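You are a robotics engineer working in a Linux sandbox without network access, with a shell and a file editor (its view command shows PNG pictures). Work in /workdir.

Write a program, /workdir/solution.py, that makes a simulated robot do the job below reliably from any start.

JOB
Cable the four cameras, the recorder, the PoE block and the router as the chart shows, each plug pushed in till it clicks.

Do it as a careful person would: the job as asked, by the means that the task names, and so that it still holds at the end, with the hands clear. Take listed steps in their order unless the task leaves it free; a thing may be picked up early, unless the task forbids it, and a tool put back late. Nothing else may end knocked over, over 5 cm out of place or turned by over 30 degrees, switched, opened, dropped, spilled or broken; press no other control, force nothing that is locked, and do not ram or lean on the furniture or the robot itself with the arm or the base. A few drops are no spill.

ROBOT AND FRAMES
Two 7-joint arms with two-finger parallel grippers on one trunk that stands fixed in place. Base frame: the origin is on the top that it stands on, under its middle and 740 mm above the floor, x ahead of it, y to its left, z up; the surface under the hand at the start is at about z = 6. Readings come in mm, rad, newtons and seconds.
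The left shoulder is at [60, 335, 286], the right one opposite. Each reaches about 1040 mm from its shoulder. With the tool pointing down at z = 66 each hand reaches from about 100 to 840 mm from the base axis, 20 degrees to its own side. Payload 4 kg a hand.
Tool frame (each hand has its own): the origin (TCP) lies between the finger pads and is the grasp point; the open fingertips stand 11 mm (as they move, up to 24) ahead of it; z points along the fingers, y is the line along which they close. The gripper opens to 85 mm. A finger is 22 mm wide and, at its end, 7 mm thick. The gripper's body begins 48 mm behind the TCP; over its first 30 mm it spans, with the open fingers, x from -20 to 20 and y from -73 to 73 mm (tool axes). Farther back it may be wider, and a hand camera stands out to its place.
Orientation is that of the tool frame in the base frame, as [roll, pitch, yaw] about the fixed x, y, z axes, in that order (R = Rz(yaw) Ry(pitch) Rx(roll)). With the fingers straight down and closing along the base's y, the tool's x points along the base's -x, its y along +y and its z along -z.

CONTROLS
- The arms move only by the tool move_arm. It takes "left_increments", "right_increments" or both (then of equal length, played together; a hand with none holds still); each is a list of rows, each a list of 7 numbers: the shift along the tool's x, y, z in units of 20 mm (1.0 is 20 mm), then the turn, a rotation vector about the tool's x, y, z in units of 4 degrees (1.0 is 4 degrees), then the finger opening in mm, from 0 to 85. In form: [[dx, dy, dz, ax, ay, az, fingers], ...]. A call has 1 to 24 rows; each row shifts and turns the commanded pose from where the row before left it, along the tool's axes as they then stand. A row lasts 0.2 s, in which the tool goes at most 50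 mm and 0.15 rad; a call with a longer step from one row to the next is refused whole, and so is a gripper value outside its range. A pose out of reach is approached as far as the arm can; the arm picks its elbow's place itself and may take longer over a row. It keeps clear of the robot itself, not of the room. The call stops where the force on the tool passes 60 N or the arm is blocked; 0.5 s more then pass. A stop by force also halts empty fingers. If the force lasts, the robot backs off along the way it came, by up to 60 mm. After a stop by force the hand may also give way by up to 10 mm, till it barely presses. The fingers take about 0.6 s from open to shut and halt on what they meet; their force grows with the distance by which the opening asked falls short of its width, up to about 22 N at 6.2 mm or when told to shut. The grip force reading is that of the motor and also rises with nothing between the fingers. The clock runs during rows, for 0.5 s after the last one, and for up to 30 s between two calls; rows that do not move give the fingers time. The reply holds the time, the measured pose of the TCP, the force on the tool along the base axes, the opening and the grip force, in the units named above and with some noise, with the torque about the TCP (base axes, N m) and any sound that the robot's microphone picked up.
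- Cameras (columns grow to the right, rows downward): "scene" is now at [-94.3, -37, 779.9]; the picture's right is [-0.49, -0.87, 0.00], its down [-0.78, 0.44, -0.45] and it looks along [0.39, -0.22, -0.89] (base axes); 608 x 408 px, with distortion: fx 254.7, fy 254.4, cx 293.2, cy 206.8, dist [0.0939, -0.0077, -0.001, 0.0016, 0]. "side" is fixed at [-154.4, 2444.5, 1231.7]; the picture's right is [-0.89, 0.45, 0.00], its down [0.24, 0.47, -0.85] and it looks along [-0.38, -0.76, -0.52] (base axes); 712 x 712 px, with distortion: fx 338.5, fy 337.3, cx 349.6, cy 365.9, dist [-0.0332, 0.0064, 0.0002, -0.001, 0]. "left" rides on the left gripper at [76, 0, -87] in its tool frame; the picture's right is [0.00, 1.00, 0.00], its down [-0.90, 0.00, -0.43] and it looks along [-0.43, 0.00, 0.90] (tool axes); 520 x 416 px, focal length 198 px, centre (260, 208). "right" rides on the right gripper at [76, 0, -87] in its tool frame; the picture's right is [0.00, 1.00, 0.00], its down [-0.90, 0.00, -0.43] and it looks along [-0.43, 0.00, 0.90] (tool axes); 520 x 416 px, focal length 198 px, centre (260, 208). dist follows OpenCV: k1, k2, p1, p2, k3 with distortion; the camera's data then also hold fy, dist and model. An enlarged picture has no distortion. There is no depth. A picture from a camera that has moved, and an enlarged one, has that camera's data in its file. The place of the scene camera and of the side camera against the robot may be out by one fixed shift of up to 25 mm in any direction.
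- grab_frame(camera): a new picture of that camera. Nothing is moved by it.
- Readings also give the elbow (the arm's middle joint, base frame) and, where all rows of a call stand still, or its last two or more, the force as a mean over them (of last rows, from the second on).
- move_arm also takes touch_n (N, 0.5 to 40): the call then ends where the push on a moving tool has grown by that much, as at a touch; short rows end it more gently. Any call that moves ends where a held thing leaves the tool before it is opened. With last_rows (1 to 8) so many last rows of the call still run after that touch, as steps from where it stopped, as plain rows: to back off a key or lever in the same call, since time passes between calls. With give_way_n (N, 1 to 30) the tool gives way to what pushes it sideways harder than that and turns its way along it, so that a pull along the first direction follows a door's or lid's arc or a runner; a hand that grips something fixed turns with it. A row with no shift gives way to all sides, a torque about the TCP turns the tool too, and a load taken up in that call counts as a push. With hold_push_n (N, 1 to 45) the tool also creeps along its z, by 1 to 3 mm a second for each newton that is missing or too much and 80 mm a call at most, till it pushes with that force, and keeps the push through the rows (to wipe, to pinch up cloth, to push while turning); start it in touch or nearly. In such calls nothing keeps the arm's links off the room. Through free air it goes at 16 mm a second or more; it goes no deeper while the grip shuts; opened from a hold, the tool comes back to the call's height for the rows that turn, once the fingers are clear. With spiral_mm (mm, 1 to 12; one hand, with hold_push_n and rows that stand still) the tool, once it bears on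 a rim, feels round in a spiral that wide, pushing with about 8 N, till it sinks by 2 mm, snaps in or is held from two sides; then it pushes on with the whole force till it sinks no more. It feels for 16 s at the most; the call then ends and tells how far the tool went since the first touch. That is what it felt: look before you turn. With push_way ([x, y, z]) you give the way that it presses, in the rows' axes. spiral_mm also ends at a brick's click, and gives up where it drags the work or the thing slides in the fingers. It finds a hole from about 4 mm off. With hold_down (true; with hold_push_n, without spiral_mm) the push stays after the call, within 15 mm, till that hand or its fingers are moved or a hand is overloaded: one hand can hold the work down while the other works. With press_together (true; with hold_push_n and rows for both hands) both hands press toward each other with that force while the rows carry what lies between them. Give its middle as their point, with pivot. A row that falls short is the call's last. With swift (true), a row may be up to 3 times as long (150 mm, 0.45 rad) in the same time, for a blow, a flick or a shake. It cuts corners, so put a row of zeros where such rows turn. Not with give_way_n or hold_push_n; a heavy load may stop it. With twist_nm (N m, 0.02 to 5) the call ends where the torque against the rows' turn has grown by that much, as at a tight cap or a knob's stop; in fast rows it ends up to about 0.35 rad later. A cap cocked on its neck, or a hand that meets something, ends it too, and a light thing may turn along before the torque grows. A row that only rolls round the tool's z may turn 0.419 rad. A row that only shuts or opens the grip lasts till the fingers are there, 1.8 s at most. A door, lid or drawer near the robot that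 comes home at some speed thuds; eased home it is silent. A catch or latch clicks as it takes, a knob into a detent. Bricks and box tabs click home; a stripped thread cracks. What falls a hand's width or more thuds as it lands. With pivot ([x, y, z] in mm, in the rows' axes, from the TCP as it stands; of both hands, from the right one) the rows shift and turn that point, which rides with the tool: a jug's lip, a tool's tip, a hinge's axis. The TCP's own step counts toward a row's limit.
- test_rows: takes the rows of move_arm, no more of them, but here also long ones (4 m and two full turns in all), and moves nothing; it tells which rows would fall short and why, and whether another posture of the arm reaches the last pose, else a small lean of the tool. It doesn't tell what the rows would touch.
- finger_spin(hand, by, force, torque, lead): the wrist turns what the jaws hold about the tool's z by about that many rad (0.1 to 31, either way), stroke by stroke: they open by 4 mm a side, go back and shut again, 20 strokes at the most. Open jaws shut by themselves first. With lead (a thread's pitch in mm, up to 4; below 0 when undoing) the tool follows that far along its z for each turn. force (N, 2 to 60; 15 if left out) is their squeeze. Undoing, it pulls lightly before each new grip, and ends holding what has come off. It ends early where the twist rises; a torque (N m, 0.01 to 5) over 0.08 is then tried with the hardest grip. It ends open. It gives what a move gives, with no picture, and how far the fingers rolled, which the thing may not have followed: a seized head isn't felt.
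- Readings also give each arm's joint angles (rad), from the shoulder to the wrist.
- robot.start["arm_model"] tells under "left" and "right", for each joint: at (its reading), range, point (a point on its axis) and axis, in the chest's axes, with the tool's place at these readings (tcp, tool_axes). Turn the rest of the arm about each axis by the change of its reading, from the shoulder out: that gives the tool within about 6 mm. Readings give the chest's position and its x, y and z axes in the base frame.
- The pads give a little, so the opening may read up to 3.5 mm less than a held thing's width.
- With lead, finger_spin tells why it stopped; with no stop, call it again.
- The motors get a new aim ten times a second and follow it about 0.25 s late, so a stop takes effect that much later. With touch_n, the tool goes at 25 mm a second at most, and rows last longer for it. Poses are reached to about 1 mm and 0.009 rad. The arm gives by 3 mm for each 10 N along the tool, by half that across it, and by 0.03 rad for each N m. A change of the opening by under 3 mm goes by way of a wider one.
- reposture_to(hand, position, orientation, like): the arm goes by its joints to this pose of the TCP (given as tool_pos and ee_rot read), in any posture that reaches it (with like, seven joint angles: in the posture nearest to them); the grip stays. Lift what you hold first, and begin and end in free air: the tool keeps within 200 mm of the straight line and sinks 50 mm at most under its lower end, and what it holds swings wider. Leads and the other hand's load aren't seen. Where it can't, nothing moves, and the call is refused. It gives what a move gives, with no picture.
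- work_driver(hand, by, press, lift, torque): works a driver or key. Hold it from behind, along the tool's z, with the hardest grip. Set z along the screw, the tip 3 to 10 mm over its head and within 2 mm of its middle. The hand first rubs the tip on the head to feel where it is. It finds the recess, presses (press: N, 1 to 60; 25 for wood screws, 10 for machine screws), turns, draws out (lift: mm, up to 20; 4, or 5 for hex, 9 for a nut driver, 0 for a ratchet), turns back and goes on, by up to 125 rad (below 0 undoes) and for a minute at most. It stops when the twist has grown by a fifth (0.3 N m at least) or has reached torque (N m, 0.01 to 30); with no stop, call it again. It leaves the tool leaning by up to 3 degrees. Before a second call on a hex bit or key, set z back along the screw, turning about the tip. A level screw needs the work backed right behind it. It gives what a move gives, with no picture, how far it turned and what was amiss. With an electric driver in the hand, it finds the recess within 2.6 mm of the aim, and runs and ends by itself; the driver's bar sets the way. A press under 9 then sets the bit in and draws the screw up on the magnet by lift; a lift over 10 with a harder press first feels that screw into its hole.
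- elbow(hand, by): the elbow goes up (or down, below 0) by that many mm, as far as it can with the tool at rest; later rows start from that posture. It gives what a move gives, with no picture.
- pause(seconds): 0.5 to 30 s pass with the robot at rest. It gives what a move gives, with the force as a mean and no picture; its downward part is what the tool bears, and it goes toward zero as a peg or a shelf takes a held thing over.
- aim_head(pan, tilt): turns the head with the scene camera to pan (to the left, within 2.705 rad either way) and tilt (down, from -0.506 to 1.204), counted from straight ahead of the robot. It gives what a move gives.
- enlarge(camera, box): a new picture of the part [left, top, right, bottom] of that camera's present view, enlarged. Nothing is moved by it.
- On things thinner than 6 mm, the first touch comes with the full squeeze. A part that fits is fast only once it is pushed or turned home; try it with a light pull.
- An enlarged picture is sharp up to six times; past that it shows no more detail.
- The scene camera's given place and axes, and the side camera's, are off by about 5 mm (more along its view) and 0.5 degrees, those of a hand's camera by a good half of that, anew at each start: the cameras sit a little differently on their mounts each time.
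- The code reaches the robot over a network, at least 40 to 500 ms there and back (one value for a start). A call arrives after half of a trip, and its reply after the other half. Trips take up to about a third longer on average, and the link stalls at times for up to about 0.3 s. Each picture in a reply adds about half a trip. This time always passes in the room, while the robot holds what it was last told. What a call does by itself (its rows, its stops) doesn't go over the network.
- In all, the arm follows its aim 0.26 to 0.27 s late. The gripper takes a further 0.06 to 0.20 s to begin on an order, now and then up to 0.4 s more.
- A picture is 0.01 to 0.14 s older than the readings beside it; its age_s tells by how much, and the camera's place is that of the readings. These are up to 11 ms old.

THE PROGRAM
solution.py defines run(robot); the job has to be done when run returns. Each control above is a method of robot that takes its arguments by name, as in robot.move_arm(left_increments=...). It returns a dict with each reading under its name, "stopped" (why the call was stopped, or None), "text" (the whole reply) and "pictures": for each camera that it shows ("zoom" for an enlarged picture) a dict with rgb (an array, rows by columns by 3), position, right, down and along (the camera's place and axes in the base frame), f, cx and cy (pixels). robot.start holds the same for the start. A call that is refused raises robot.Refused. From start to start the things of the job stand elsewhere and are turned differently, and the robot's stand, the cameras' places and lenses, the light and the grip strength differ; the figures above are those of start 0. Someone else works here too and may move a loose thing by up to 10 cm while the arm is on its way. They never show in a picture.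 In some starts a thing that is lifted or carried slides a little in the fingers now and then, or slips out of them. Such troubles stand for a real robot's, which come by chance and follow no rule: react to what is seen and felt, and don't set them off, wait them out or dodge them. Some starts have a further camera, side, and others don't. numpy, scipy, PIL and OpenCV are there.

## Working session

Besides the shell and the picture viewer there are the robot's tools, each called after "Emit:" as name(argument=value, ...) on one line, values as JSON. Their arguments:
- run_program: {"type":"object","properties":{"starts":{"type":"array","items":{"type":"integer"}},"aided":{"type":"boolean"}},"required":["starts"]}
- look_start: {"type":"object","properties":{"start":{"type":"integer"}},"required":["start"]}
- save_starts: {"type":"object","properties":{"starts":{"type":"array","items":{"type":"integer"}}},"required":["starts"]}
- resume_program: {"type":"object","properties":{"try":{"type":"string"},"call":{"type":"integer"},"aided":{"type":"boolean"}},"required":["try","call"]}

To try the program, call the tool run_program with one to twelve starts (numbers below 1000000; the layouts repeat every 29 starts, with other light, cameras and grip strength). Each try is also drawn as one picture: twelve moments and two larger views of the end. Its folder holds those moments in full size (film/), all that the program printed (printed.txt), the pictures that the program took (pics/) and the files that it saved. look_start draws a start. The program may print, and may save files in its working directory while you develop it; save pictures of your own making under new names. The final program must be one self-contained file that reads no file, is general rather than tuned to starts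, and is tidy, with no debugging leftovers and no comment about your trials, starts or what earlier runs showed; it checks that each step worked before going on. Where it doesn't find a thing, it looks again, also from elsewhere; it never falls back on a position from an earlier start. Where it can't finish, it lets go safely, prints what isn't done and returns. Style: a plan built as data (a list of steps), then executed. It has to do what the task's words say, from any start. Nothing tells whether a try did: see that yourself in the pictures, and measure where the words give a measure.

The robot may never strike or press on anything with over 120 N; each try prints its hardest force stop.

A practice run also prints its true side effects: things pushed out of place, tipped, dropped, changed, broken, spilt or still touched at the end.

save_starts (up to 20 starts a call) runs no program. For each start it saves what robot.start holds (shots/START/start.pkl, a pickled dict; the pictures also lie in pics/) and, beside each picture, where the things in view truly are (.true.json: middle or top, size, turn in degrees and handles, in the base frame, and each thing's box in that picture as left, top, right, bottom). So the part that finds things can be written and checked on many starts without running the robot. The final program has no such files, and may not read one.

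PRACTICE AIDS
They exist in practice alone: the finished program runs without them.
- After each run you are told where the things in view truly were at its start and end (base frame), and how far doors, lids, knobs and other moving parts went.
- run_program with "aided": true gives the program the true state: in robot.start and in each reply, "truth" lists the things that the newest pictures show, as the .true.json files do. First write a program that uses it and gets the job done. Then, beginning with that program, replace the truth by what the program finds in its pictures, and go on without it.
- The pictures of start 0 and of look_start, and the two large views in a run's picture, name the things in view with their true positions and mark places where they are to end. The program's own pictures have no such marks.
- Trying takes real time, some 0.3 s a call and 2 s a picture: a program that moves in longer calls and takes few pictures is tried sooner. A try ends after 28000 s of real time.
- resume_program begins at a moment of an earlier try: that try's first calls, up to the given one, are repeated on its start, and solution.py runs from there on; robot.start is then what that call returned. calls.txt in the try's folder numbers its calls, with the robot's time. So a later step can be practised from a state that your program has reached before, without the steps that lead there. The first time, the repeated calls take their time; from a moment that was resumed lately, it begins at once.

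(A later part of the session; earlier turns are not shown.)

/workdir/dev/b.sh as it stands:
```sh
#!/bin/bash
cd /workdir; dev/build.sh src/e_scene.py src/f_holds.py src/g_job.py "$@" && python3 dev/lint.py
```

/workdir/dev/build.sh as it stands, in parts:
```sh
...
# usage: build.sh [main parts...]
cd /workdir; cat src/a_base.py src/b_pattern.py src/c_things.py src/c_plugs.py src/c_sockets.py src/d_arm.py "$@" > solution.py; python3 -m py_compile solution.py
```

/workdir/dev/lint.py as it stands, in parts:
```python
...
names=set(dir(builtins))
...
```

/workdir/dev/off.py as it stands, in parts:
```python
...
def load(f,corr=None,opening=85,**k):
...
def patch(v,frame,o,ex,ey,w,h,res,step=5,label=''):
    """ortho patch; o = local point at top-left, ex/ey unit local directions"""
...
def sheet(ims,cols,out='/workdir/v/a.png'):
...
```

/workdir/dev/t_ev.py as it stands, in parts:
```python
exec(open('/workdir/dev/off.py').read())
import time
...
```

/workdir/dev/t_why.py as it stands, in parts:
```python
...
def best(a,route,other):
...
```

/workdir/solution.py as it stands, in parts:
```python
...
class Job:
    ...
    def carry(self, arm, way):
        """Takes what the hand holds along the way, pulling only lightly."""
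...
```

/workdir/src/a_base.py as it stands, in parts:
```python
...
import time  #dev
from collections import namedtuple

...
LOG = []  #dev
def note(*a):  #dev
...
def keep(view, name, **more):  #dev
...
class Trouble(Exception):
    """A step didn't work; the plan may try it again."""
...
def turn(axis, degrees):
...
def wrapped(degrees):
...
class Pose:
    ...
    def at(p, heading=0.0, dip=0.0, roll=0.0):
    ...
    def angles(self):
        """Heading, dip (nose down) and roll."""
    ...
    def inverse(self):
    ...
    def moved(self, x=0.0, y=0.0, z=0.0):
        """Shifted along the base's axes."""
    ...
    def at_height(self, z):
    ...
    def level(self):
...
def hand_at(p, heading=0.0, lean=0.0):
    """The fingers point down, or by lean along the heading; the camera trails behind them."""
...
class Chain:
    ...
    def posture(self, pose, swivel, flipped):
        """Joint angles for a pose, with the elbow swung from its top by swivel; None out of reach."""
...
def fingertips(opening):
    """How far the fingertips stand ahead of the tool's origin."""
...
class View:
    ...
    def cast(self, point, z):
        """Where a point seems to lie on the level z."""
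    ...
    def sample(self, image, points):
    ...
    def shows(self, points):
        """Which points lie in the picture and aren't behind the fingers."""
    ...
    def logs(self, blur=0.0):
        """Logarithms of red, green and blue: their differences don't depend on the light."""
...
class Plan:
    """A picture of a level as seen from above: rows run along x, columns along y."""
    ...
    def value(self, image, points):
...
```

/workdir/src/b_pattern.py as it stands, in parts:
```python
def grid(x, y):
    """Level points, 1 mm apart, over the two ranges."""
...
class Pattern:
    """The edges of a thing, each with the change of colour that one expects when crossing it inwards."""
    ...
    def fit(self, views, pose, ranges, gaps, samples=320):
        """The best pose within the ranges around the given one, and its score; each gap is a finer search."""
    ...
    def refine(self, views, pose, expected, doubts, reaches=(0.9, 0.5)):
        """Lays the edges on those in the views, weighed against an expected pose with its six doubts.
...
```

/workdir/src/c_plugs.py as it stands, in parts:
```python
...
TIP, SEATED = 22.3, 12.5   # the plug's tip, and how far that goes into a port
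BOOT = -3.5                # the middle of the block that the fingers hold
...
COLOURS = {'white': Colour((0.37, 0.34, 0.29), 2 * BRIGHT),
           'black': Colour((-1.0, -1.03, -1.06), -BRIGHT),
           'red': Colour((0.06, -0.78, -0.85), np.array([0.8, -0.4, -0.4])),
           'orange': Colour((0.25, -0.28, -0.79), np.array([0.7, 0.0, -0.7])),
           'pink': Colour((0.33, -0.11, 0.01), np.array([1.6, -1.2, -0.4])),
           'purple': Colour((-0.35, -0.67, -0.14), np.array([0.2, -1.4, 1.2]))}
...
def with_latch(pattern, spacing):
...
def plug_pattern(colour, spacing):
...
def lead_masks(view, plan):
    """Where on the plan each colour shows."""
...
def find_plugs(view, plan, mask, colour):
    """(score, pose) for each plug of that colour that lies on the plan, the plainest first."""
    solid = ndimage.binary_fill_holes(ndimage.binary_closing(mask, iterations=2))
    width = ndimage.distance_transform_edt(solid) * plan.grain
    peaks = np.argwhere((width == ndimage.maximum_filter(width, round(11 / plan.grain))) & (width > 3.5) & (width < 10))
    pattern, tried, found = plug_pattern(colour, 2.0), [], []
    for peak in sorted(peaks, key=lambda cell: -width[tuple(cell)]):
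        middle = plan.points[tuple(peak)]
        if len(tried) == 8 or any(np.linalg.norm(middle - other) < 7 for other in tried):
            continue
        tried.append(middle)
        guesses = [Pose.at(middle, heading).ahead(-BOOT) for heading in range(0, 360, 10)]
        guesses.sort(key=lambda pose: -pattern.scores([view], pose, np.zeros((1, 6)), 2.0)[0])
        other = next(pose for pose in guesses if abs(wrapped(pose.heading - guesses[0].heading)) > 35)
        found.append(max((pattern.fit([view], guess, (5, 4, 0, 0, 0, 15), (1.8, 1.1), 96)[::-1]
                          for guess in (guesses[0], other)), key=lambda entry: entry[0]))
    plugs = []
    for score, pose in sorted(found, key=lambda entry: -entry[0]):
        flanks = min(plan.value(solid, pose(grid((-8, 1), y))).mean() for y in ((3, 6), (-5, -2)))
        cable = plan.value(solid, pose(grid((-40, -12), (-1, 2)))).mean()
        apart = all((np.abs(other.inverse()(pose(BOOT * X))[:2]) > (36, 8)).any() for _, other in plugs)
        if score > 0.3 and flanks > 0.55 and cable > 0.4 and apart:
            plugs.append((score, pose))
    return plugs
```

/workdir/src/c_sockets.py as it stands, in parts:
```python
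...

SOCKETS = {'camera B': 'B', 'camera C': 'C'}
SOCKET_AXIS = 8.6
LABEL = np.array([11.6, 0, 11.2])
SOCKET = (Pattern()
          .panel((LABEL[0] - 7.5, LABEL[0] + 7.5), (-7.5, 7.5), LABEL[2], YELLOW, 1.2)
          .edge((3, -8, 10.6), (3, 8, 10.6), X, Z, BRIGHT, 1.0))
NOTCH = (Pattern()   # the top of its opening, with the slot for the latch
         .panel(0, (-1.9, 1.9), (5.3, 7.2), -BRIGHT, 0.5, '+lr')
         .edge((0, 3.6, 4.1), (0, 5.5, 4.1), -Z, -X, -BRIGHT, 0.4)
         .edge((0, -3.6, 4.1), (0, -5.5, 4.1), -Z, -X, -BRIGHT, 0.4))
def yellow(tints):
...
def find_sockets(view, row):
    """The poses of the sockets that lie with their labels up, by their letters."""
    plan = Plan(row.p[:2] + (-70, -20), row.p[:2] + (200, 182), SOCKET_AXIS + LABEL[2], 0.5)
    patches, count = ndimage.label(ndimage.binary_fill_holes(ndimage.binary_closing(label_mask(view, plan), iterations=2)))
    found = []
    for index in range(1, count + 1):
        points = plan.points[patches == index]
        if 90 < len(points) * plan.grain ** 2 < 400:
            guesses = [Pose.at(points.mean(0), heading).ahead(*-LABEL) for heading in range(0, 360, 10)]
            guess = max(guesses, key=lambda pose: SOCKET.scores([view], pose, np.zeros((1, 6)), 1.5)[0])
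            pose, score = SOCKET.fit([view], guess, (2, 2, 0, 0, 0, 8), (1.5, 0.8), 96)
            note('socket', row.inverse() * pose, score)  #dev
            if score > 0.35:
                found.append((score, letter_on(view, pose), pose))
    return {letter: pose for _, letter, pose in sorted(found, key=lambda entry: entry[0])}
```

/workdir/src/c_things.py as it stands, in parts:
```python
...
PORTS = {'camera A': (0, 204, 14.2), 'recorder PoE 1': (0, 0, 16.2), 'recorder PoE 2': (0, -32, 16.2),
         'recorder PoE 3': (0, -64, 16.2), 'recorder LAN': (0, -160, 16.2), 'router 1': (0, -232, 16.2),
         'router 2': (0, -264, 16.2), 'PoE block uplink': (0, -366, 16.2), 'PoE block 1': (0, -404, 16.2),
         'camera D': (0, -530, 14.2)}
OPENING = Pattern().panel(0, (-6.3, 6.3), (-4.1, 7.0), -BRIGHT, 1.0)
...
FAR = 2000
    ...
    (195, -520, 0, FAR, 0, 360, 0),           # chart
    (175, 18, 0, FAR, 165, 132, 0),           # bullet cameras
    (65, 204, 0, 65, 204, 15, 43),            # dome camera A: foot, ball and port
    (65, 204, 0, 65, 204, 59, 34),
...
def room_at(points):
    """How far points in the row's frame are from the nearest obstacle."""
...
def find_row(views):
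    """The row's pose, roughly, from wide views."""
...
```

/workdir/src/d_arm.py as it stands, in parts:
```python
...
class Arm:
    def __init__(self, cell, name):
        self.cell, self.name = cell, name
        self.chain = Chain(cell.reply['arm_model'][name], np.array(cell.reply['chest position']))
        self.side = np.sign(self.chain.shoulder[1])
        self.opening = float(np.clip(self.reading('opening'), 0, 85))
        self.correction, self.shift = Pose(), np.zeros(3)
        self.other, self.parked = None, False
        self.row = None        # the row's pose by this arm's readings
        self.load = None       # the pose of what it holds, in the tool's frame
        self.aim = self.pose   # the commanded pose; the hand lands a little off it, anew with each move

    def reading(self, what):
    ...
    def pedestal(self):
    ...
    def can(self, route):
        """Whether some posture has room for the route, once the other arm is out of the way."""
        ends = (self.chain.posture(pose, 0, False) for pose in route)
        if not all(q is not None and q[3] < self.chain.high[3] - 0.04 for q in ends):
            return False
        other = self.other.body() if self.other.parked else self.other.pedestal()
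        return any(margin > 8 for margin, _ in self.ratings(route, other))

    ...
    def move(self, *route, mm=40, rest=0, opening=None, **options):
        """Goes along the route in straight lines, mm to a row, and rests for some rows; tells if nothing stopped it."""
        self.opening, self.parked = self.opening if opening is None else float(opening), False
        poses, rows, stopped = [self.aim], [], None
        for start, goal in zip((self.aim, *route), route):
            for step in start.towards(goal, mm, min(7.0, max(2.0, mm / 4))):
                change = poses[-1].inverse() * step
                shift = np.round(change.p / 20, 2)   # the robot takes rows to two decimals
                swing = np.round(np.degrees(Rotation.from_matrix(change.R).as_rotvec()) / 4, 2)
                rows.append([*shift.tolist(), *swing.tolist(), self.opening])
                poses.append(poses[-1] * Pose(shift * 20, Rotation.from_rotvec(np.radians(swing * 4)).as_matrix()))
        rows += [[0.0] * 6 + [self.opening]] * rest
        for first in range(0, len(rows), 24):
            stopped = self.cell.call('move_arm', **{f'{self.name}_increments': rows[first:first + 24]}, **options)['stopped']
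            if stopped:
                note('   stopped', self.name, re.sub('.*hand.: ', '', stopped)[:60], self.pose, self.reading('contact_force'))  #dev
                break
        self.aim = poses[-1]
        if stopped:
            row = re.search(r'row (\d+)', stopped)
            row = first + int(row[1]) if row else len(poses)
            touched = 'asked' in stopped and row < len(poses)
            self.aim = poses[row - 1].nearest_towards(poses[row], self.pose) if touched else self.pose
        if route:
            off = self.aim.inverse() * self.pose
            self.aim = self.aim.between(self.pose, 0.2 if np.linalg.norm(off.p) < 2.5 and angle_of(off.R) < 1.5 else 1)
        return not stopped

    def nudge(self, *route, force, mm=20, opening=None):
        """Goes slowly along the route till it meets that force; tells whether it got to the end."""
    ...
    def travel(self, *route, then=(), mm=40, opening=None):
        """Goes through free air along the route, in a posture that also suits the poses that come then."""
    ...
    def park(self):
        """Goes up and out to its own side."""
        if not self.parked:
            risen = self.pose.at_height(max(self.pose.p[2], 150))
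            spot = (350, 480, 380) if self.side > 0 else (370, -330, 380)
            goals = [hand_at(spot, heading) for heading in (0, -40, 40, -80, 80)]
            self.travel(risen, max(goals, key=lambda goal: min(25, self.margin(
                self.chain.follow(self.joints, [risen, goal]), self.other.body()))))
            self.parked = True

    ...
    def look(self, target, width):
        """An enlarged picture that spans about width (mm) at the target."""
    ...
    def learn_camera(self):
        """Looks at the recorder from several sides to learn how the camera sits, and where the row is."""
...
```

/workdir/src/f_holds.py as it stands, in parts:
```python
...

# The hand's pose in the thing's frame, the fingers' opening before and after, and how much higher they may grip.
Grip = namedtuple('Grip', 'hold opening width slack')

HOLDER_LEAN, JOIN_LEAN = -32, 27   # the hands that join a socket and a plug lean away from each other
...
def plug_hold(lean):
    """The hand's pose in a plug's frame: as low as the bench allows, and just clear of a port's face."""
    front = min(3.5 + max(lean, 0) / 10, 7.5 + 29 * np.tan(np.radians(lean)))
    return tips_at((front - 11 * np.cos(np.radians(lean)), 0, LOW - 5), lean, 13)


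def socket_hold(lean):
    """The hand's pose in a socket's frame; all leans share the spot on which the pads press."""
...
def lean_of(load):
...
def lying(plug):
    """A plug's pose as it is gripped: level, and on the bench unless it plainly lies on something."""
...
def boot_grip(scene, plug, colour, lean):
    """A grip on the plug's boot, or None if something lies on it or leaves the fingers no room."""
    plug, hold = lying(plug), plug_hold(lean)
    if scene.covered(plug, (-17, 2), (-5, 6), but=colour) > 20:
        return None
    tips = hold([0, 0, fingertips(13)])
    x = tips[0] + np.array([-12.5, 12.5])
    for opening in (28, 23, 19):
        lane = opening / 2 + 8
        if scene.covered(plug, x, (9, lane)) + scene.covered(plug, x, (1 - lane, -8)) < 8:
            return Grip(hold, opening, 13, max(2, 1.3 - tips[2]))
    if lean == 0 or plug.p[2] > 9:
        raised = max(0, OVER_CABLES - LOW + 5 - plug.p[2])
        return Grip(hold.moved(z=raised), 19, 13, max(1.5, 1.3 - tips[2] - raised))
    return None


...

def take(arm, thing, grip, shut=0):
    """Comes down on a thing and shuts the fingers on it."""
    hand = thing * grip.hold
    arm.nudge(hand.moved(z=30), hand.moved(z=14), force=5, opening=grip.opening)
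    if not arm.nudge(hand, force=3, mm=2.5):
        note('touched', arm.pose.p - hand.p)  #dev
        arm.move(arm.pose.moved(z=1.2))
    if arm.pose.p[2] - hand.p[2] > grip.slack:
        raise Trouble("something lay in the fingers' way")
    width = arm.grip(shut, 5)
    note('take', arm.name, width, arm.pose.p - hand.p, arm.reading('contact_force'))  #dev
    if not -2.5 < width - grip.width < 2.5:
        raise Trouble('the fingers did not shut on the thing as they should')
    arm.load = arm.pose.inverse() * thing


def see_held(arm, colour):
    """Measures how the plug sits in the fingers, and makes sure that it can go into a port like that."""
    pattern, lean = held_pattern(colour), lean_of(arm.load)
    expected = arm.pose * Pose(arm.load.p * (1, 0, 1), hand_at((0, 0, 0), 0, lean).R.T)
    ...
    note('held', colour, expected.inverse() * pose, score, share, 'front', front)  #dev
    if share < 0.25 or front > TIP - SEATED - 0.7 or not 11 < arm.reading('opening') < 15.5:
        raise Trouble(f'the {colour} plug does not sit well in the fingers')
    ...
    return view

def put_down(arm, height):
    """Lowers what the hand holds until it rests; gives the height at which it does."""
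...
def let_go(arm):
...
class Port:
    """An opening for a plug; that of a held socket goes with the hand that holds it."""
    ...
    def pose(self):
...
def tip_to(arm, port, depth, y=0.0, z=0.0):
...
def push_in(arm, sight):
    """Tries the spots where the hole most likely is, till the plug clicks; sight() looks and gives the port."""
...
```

View /workdir/v/a.png

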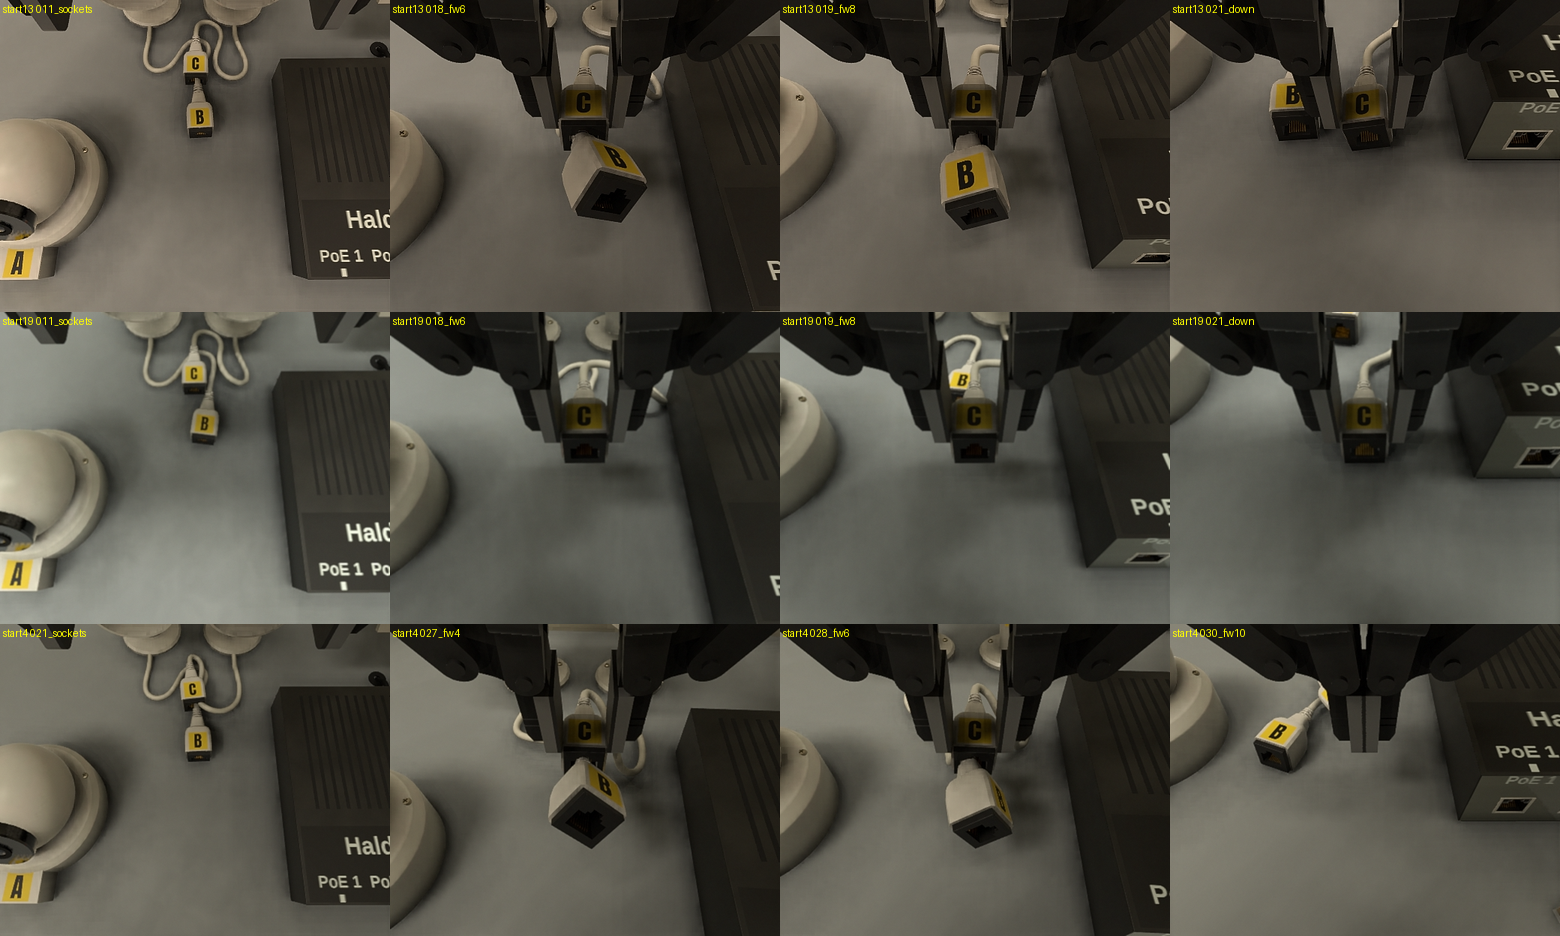

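```bash
cd /workdir; python3 - <<'E'
exec(open('/workdir/dev/off.py').read())
ims=[]
for s in (0,2,6,9,13):
    fs=sorted(glob.glob(f'runs/019_start{s}/*_sockets.pkl'))
    fs=[fs[i] for i in np.unique(np.linspace(0,len(fs)-1,8).astype(int))] if fs else []
    for f in fs:
        v=load(f); ims.append(patch(v,v.row,(190,175,15),(0,-1,0),(-1,0,0),170,230,0.9,step=50,label=f[14:-12]))
    ims+=[np.zeros_like(ims[0])]*(8-len(fs))
sheet(ims,8)
E
```

```text
(1275, 1504, 3)
```

View /workdir/v/a.png

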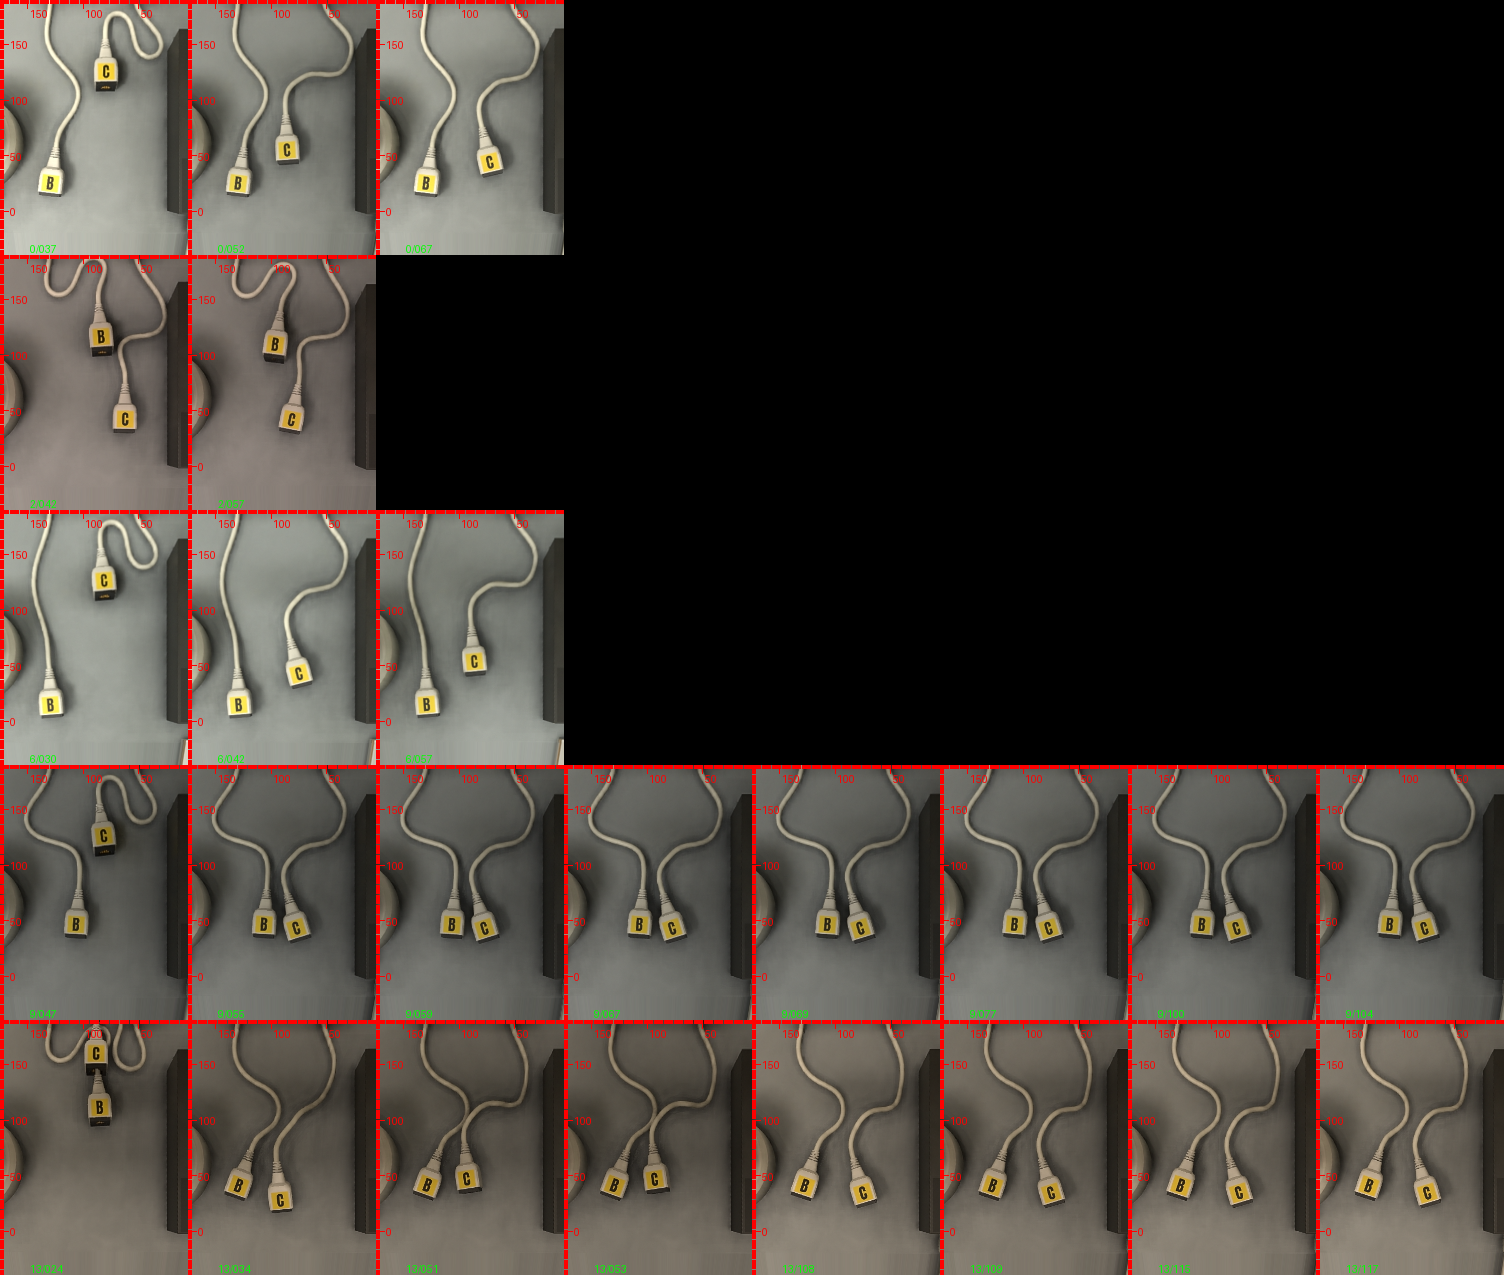

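```bash
cd /workdir; ls runs/023_start2 runs/023_start23 | tr '\n' ' '; grep -v -e marks -e calib -e travel runs/023_start2/log.txt | cut -c1-150 | tail -22; python3 dev/pm.py v/a.png 5 0.6 runs/023_start2/0{06,07,08,09,1}*.pkl
```

```text
runs/023_start2: 001_right_cal.pkl 002_right_cal.pkl 003_right_cal.pkl 004_right_cal.pkl 005_right_cal.pkl 006_survey0.pkl calls.txt film film.png log.txt pics printed.txt solution.py  runs/023_start23: 001_right_cal.pkl 002_right_cal.pkl 003_right_cal.pkl 004_right_cal.pkl 005_right_cal.pkl 006_survey0.pkl 007_above_red.pkl 008_behind_red.pkl 009_up.pkl 010_roll45.pkl 011_roll80.pkl 012_roll0.pkl 013_roll-60.pkl 014_z150.pkl 015_z250.pkl 016_z330.pkl 017_z400.pkl 018_d300.pkl 019_d200.pkl 020_d100.pkl 021_survey1.pkl calls.txt film film.png log.txt pics printed.txt solution.py    0.0 A
  10.7 #1 right_cal
  13.3 #2 right_cal
  16.0 #3 right_cal
  18.6 #4 right_cal
  21.2 #5 right_cal
  33.5 #6 survey0
  33.5 [<297.0 -142.2 5.0 | 1.2 -0.0 0.0>, <299.0 -234.2 5.0 | 1.5 -0.0 0.0>]
  33.5    reposture left [-1.55, 0.2, -1.56, 2.5, -0.94, 0.89, -0.88] 2 10.82
  47.8 <144.0 -191.5 2.5 | 90.0 -0.0 0.0>
  47.8 TROUBLE the right arm has no room for its wayTraceback (most recent call last):
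  File "/workdir/dev/pm.py", line 7, in <module>
    d=pickle.load(open(f,'rb'))
                  ~~~~^^^^^^^^
FileNotFoundError: [Errno 2] No such file or directory: 'runs/023_start2/007*.pkl'
```

View /workdir/v/a.png

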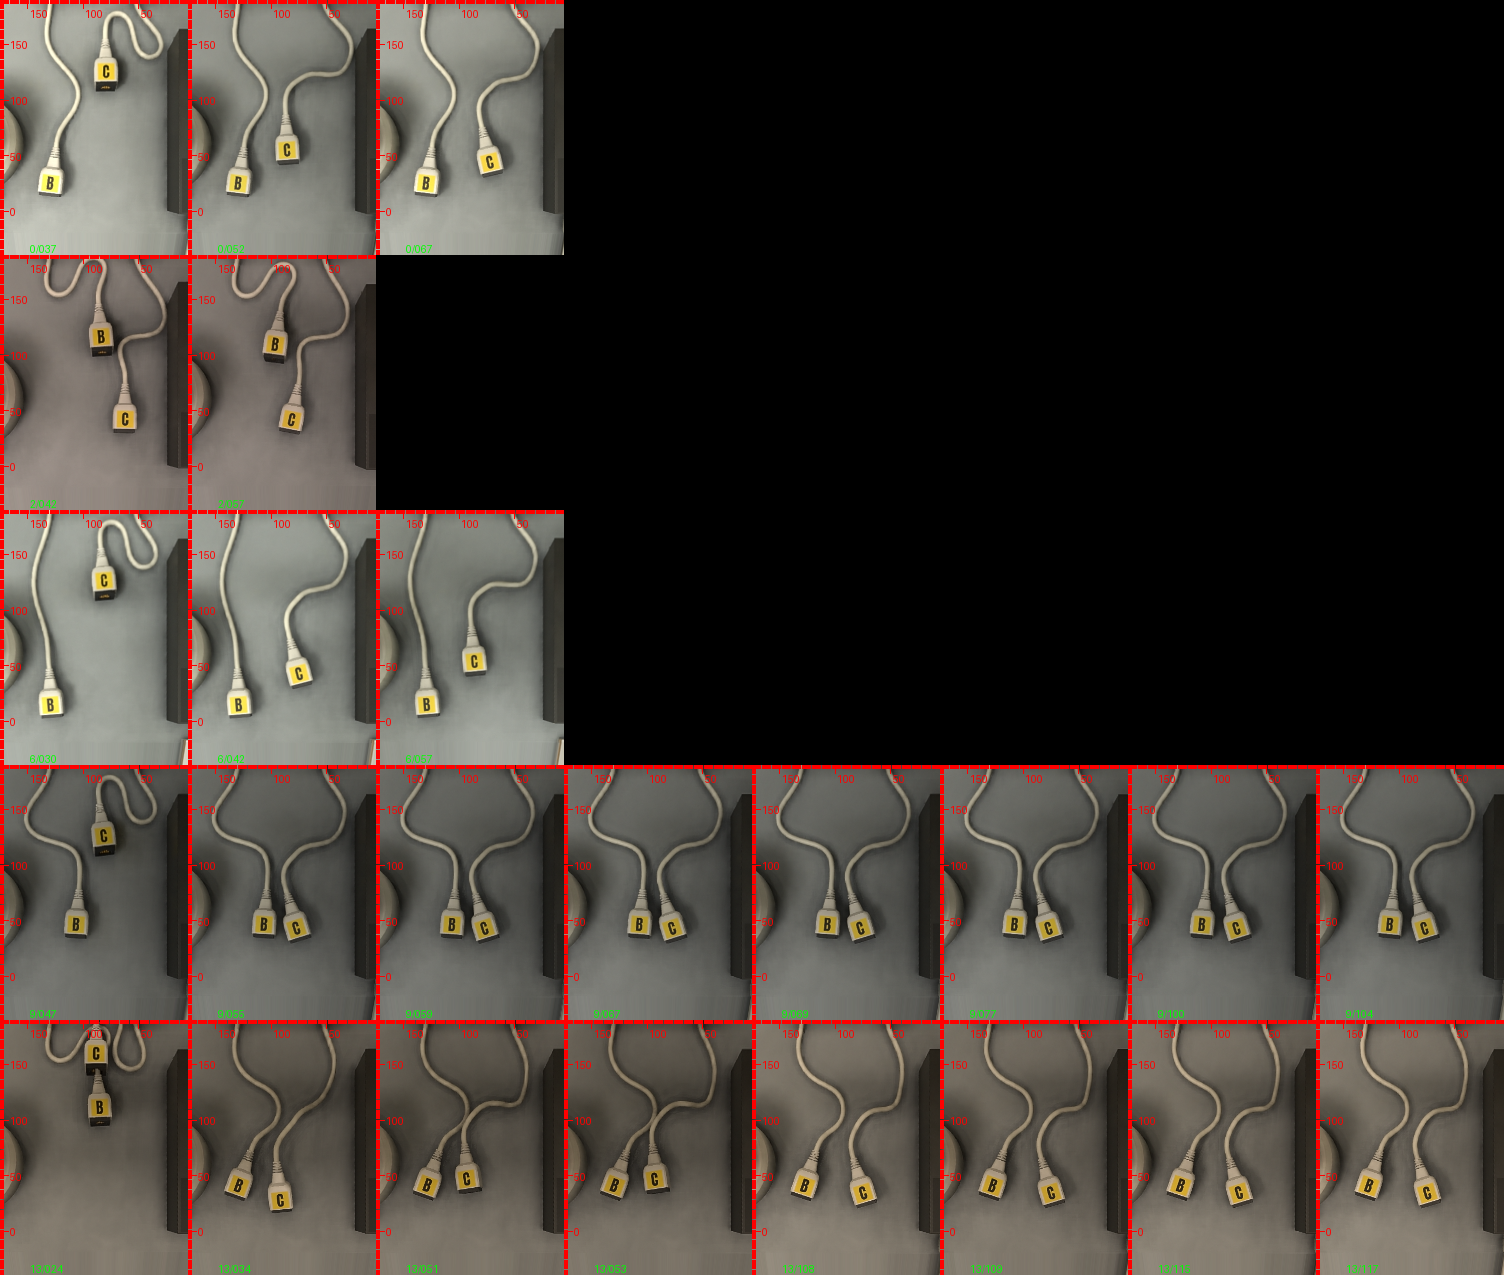

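```bash
cd /workdir; cp -r src src_019; python3 - <<'E'
import re
def sub(f,a,b):
    s=open(f).read(); assert s.count(a)==1,(f,a,s.count(a)); open(f,'w').write(s.replace(a,b))
sub('src/c_things.py',"    (175, 18, 0, FAR, 165, 132, 0),           # bullet cameras\n",
"    (183, 26, 74, FAR, 157, 124, 8),          # bullet cameras: bodies and feet\n    (200, 18, 0, FAR, 165, 74, 0),\n")
sub('src/c_plugs.py',"if score > 0.3 and flanks > 0.55 and cable > 0.4 and apart:","if score > 0.3 and flanks > (0.3 if score > 0.5 else 0.55) and cable > 0.4 and apart:")
sub('src/c_sockets.py',"SOCKETS = {'camera B': 'B', 'camera C': 'C'}","SOCKETS = {'camera B', 'camera C'}")
sub('src/c_sockets.py',"by their letters.","by their cameras' names.")
sub('src/c_sockets.py',"return {letter: pose for","return {f'camera {letter}': pose for")
sub('src/d_arm.py',"""        self.other, self.parked = None, False
""","""        self.other, self.parked = None, False
        self.rest = (350, 480, 380) if self.side > 0 else (370, -330, 380)
""")
sub('src/d_arm.py',"""        other = self.other.body() if self.other.parked else self.other.pedestal()
""","""        other = self.other.body(None if self.other.parked else self.other.chain.posture(hand_at(self.other.rest), 0, True))
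""")
sub('src/d_arm.py',"""            spot = (350, 480, 380) if self.side > 0 else (370, -330, 380)
            goals = [hand_at(spot, heading) for heading in (0, -40, 40, -80, 80)]
""","""            goals = [hand_at(self.rest, heading) for heading in (0, -40, 40, -80, 80)]
""")
sub('src/d_arm.py',"""        return not stopped

    def nudge""","""        if stopped and 'left the tool' in stopped:
            self.load = None
            raise Trouble(f'the {self.name} hand lost what it held')
        return not stopped

    def nudge""")
# holds
sub('src/f_holds.py',"""# The hand's pose in the thing's frame, the fingers' opening before and after, and how much higher they may grip.
Grip = namedtuple('Grip', 'hold opening width slack')
""","""# The hand's pose in the thing's frame, the fingers' opening before and after, how much higher they may grip,
# and how awkward the grip is.
Grip = namedtuple('Grip', 'hold opening width slack cost', defaults=[0])
""")
sub('src/f_holds.py',"    front = min(3.5 + max(lean, 0) / 10, 7.5 + 29 * np.tan(np.radians(lean)))\n",
"    front = np.clip(5.5 + 29 * np.tan(np.radians(lean)), -1, 2.5 + max(lean, 0) / 27)\n")
sub('src/f_holds.py',"return Grip(hold, opening, 13, max(2, 1.3 - tips[2]))","return Grip(hold, opening, 13, max(2, 1.3 - tips[2]), (28 - opening) / 8)")
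sub('src/f_holds.py',"max(1.5, 1.3 - tips[2] - raised))","max(1.5, 1.3 - tips[2] - raised), 3)")
sub('src/f_holds.py',"""def take(arm, thing, grip, shut=0):
    \"\"\"Comes down on a thing and shuts the fingers on it.\"\"\"
    hand = thing * grip.hold
    arm.nudge(hand.moved(z=30), hand.moved(z=14), force=5, opening=grip.opening)
    if not arm.nudge(hand, force=3, mm=2.5):
        note('touched', arm.pose.p - hand.p)  #dev
        arm.move(arm.pose.moved(z=1.2))
    if arm.pose.p[2] - hand.p[2] > grip.slack:
        raise Trouble("something lay in the fingers' way")
""","""def take(arm, thing, grip, shut=0, along=0):
    \"\"\"Comes down on a thing, or that far along it and slides in from there, and shuts the fingers on it.\"\"\"
    hand = thing.ahead(along) * grip.hold
    if not (arm.nudge(hand.moved(z=30), hand.moved(z=14), force=5, opening=grip.opening) and arm.nudge(hand, force=3, mm=2.5)):
        note('touched', arm.pose.p - hand.p)  #dev
        arm.move(arm.pose.moved(z=1.2))
    if arm.pose.p[2] - hand.p[2] > grip.slack or along and not arm.nudge(arm.aim.moved(*thing.R @ X * -along), force=6, mm=3):
        raise Trouble("something lay in the fingers' way")
""")
sub('src/f_holds.py',"front > TIP - SEATED - 0.7","front > TIP - SEATED - 0.5")
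sub('src/f_holds.py',"""def put_down(arm, height):""","""def carry(arm, way):
    \"\"\"Takes what the hand holds along the way, pulling only lightly.\"\"\"
    if not arm.nudge(*(pose * arm.load.inverse() for pose in way), force=9):
        raise Trouble('a cable was caught on its way')


def put_down(arm, height):""")
E
cat > src/e_scene.py <<'E'


# ---------------------------------------------------------------- what lies on the bench

PLAIN = 0.4   # a lower score may not be a plug at all


class Scene:
    """The leads that one view from above shows within a rectangle."""

    def __init__(self, view, row, low, high, grain):
        self.view, self.row, self.plan = view, row, Plan(low, high, 5.0, grain)
        spots = row.inverse()(self.plan.points)
        self.y = spots[..., 1].mean()
        self.open = (room_at(spots + 20 * Z) > 2) & (spots[..., 1] > -622) & (spots[..., 1] < 345) & view.shows(self.plan.points)
        self.masks = {name: mask & self.open for name, mask in lead_masks(view, self.plan).items()}
        self.masks['white'] &= spots[..., 0] < -3   # farther back lie the cameras' own white cables
        shaded = self.room(but='black', edges=False) < 8   # the deep shadow beside a lead looks like the black one
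        cores = self.without_specks(self.masks['black'] & ~shaded)
        self.masks['black'] = ndimage.binary_dilation(cores, iterations=round(12 / grain), mask=self.masks['black'])

    def taken(self, colours):
        """Where one of those leads lies."""
        size = max(2, round(2 / self.plan.grain))
        return ndimage.binary_opening(np.any([self.masks[colour] for colour in colours], 0), np.ones((size, size)))

    def without_specks(self, mask):
        patches, _ = ndimage.label(mask, np.ones((3, 3)))
        return mask & (np.bincount(patches.ravel())[patches] * self.plan.grain ** 2 > 150)

    def lead(self, colour):
        return self.without_specks(self.taken([colour]))

    def room(self, but, edges=True):
        """How far each spot is from the other leads, and from the edges of the open bench."""
        return ndimage.distance_transform_edt(~self.taken(set(COLOURS) - {but}) & (self.open | (not edges))) * self.plan.grain

    def covered(self, pose, x, y, but=None):
        """How many square mm of a rectangle about the pose lie on leads."""
        return self.plan.value(self.taken(set(COLOURS) - {but}), pose(grid(x, y))).sum()

    def plugs(self, colour):
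        """(score, pose) for each plug of that colour that isn't in a port, the plainest first."""
        found = find_plugs(self.view, self.plan, self.masks[colour], colour)
        return [(score, plug) for score, plug in found if not self.in_port(plug)]

    def in_port(self, plug):
        for port in PORTS.values():
            boot = self.view.cast(self.row(port - (TIP - SEATED - BOOT) * X), 5)
            if np.linalg.norm(boot - plug(BOOT * X)) < 9 and abs(wrapped(plug.heading - self.row.heading)) < 20:
                return True
        bench = np.median(self.view.sample(self.view.logs(), self.plan.points[::10, ::10]), (0, 1))
        label = plug.at_height(SOCKET_AXIS + LABEL[2])(grid((15, 27), (-6, 7)))
        return yellow(self.view.sample(self.view.logs(), label[None]) - bench).mean() > 0.25

    def is_empty(self, port, colour):
        """Whether the port is in view, and no plug of that colour stands out of it."""
        spots = self.view.cast(port.ahead(-21, 0, 3).p, 5) + grid((-7, 8), (-3, 4))
        return self.plan.value(self.open, spots).min() > 0.5 and self.plan.value(self.masks[colour], spots).mean() < 0.1

    def is_left(self, colour, plug):
        """Whether the plug ends the left leg of its U."""
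        return plug.inverse()(self.plan.points[self.lead(colour)])[:, 1].sum() < 0

    def cable_ends(self, colour):
        """Poses at the ends of what shows of a lead, facing outwards."""
        points, ends = self.plan.points[self.lead(colour)][::5], []
        outwards = [point - points[np.linalg.norm(points - point, axis=1) < 45].mean(0) for point in points]
        for point, out in sorted(zip(points, outwards), key=lambda entry: -np.linalg.norm(entry[1])):
            if np.linalg.norm(out) > 14 and all(np.linalg.norm(point - end.p) > 35 for end in ends):
                ends.append(Pose.at(point, np.degrees(np.arctan2(out[1], out[0]))))
        return ends

    def lying_on(self, colour):
        """For each other lead, how many square mm of it lie in the breaks of this one."""
        size = round(12 / self.plan.grain)
        own, bridged = self.lead(colour).astype(np.uint8), np.zeros_like(self.open)
        for heading in range(0, 180, 15):
            reach = np.round(size * turn(Z, heading)[:2, 0]).astype(int)
            line = cv2.line(np.zeros((2 * size + 1,) * 2, np.uint8), (size - reach).tolist(), (size + reach).tolist(), 1)
            bridged |= cv2.morphologyEx(own, cv2.MORPH_CLOSE, line) > 0
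        return {other: (bridged & self.lead(other)).sum() * self.plan.grain ** 2 for other in COLOURS if other != colour}

    def trace(self, colour, plug):
        """Poses along the cable behind a plug, 5 mm apart and facing the plug."""
        middle = ndimage.gaussian_filter(self.masks[colour].astype(np.float32), 2 / self.plan.grain)
        poses = [plug.level().ahead(-22)]
        while len(poses) < 24:
            ways = [poses[-1] * Pose.at((0, 0, 0), bend) for bend in (0, -4, 4, -8, 8, -13, 13, -19, 19)]
            scores = [self.plan.value(middle, way(np.outer([-4, -7, -10, -14, -18], X))).mean() for way in ways]
            if max(scores) < 0.2:
                break
            poses.append(ways[np.argmax(scores)].ahead(-5))
        return poses[1:]
E
cat > src/g_job.py <<'E'


# ---------------------------------------------------------------- the robot at its bench

# The chart: each lead's colour and its two ports, the left one first.
CHART = {'white': ('camera A', 'recorder PoE 1'),
         'orange': ('camera C', 'recorder PoE 3'),
         'red': ('camera B', 'recorder PoE 2'),
         'black': ('recorder LAN', 'router 1'),
         'pink': ('PoE block 1', 'camera D'),
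         'purple': ('router 2', 'PoE block uplink')}

TILES = (-430, -160, 110)                   # three views along the row show the whole bench
SOCKET_PLACE = (8, 87, SOCKET_AXIS)         # where a socket is held, as far forward as its cable reaches
STANDBY = Pose.at((-150, -30, 75), dip=20)  # where its plug waits meanwhile


def place_of(port):
    return np.array(PORTS.get(port, SOCKET_PLACE), float)


class Cell:
    """The robot, what it last reported, and which ports have their plugs."""

    def __init__(self, robot):
        self.robot, self.reply, self.row, self.clicks, self.seated = robot, robot.start, None, 0, set()
        LOG[:] = [self]  #dev
        self.left, self.right = Arm(self, 'left'), Arm(self, 'right')
        self.left.other, self.right.other = self.right, self.left

    def call(self, control, **arguments):
        if self.reply['time'] > CAP: note('CAP'); raise SystemExit  #dev
        try:
            reply = getattr(self.robot, control)(**arguments)
        except self.robot.Refused as refusal:
            note('   refused', str(refusal)[:200])  #dev
            raise Trouble(f'the robot refused {control}') from refusal
        self.n = getattr(self, "n", 0) + 1  #dev
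        if control != 'enlarge':
            self.reply = reply
        if reply.get('heard') not in (None, 'snap'): note('   HEARD', reply.get('heard'))  #dev
        self.clicks += 'snap' in str(reply.get('heard'))
        return reply

    def port(self, name):
        return self.row * Pose(place_of(name))

    def arms_for(self, y):
        """Both arms, the one that suits that y better first."""
        return sorted((self.left, self.right), key=lambda arm: arm.side * (100 - y) + 100 * arm.parked)

    def learn(self):
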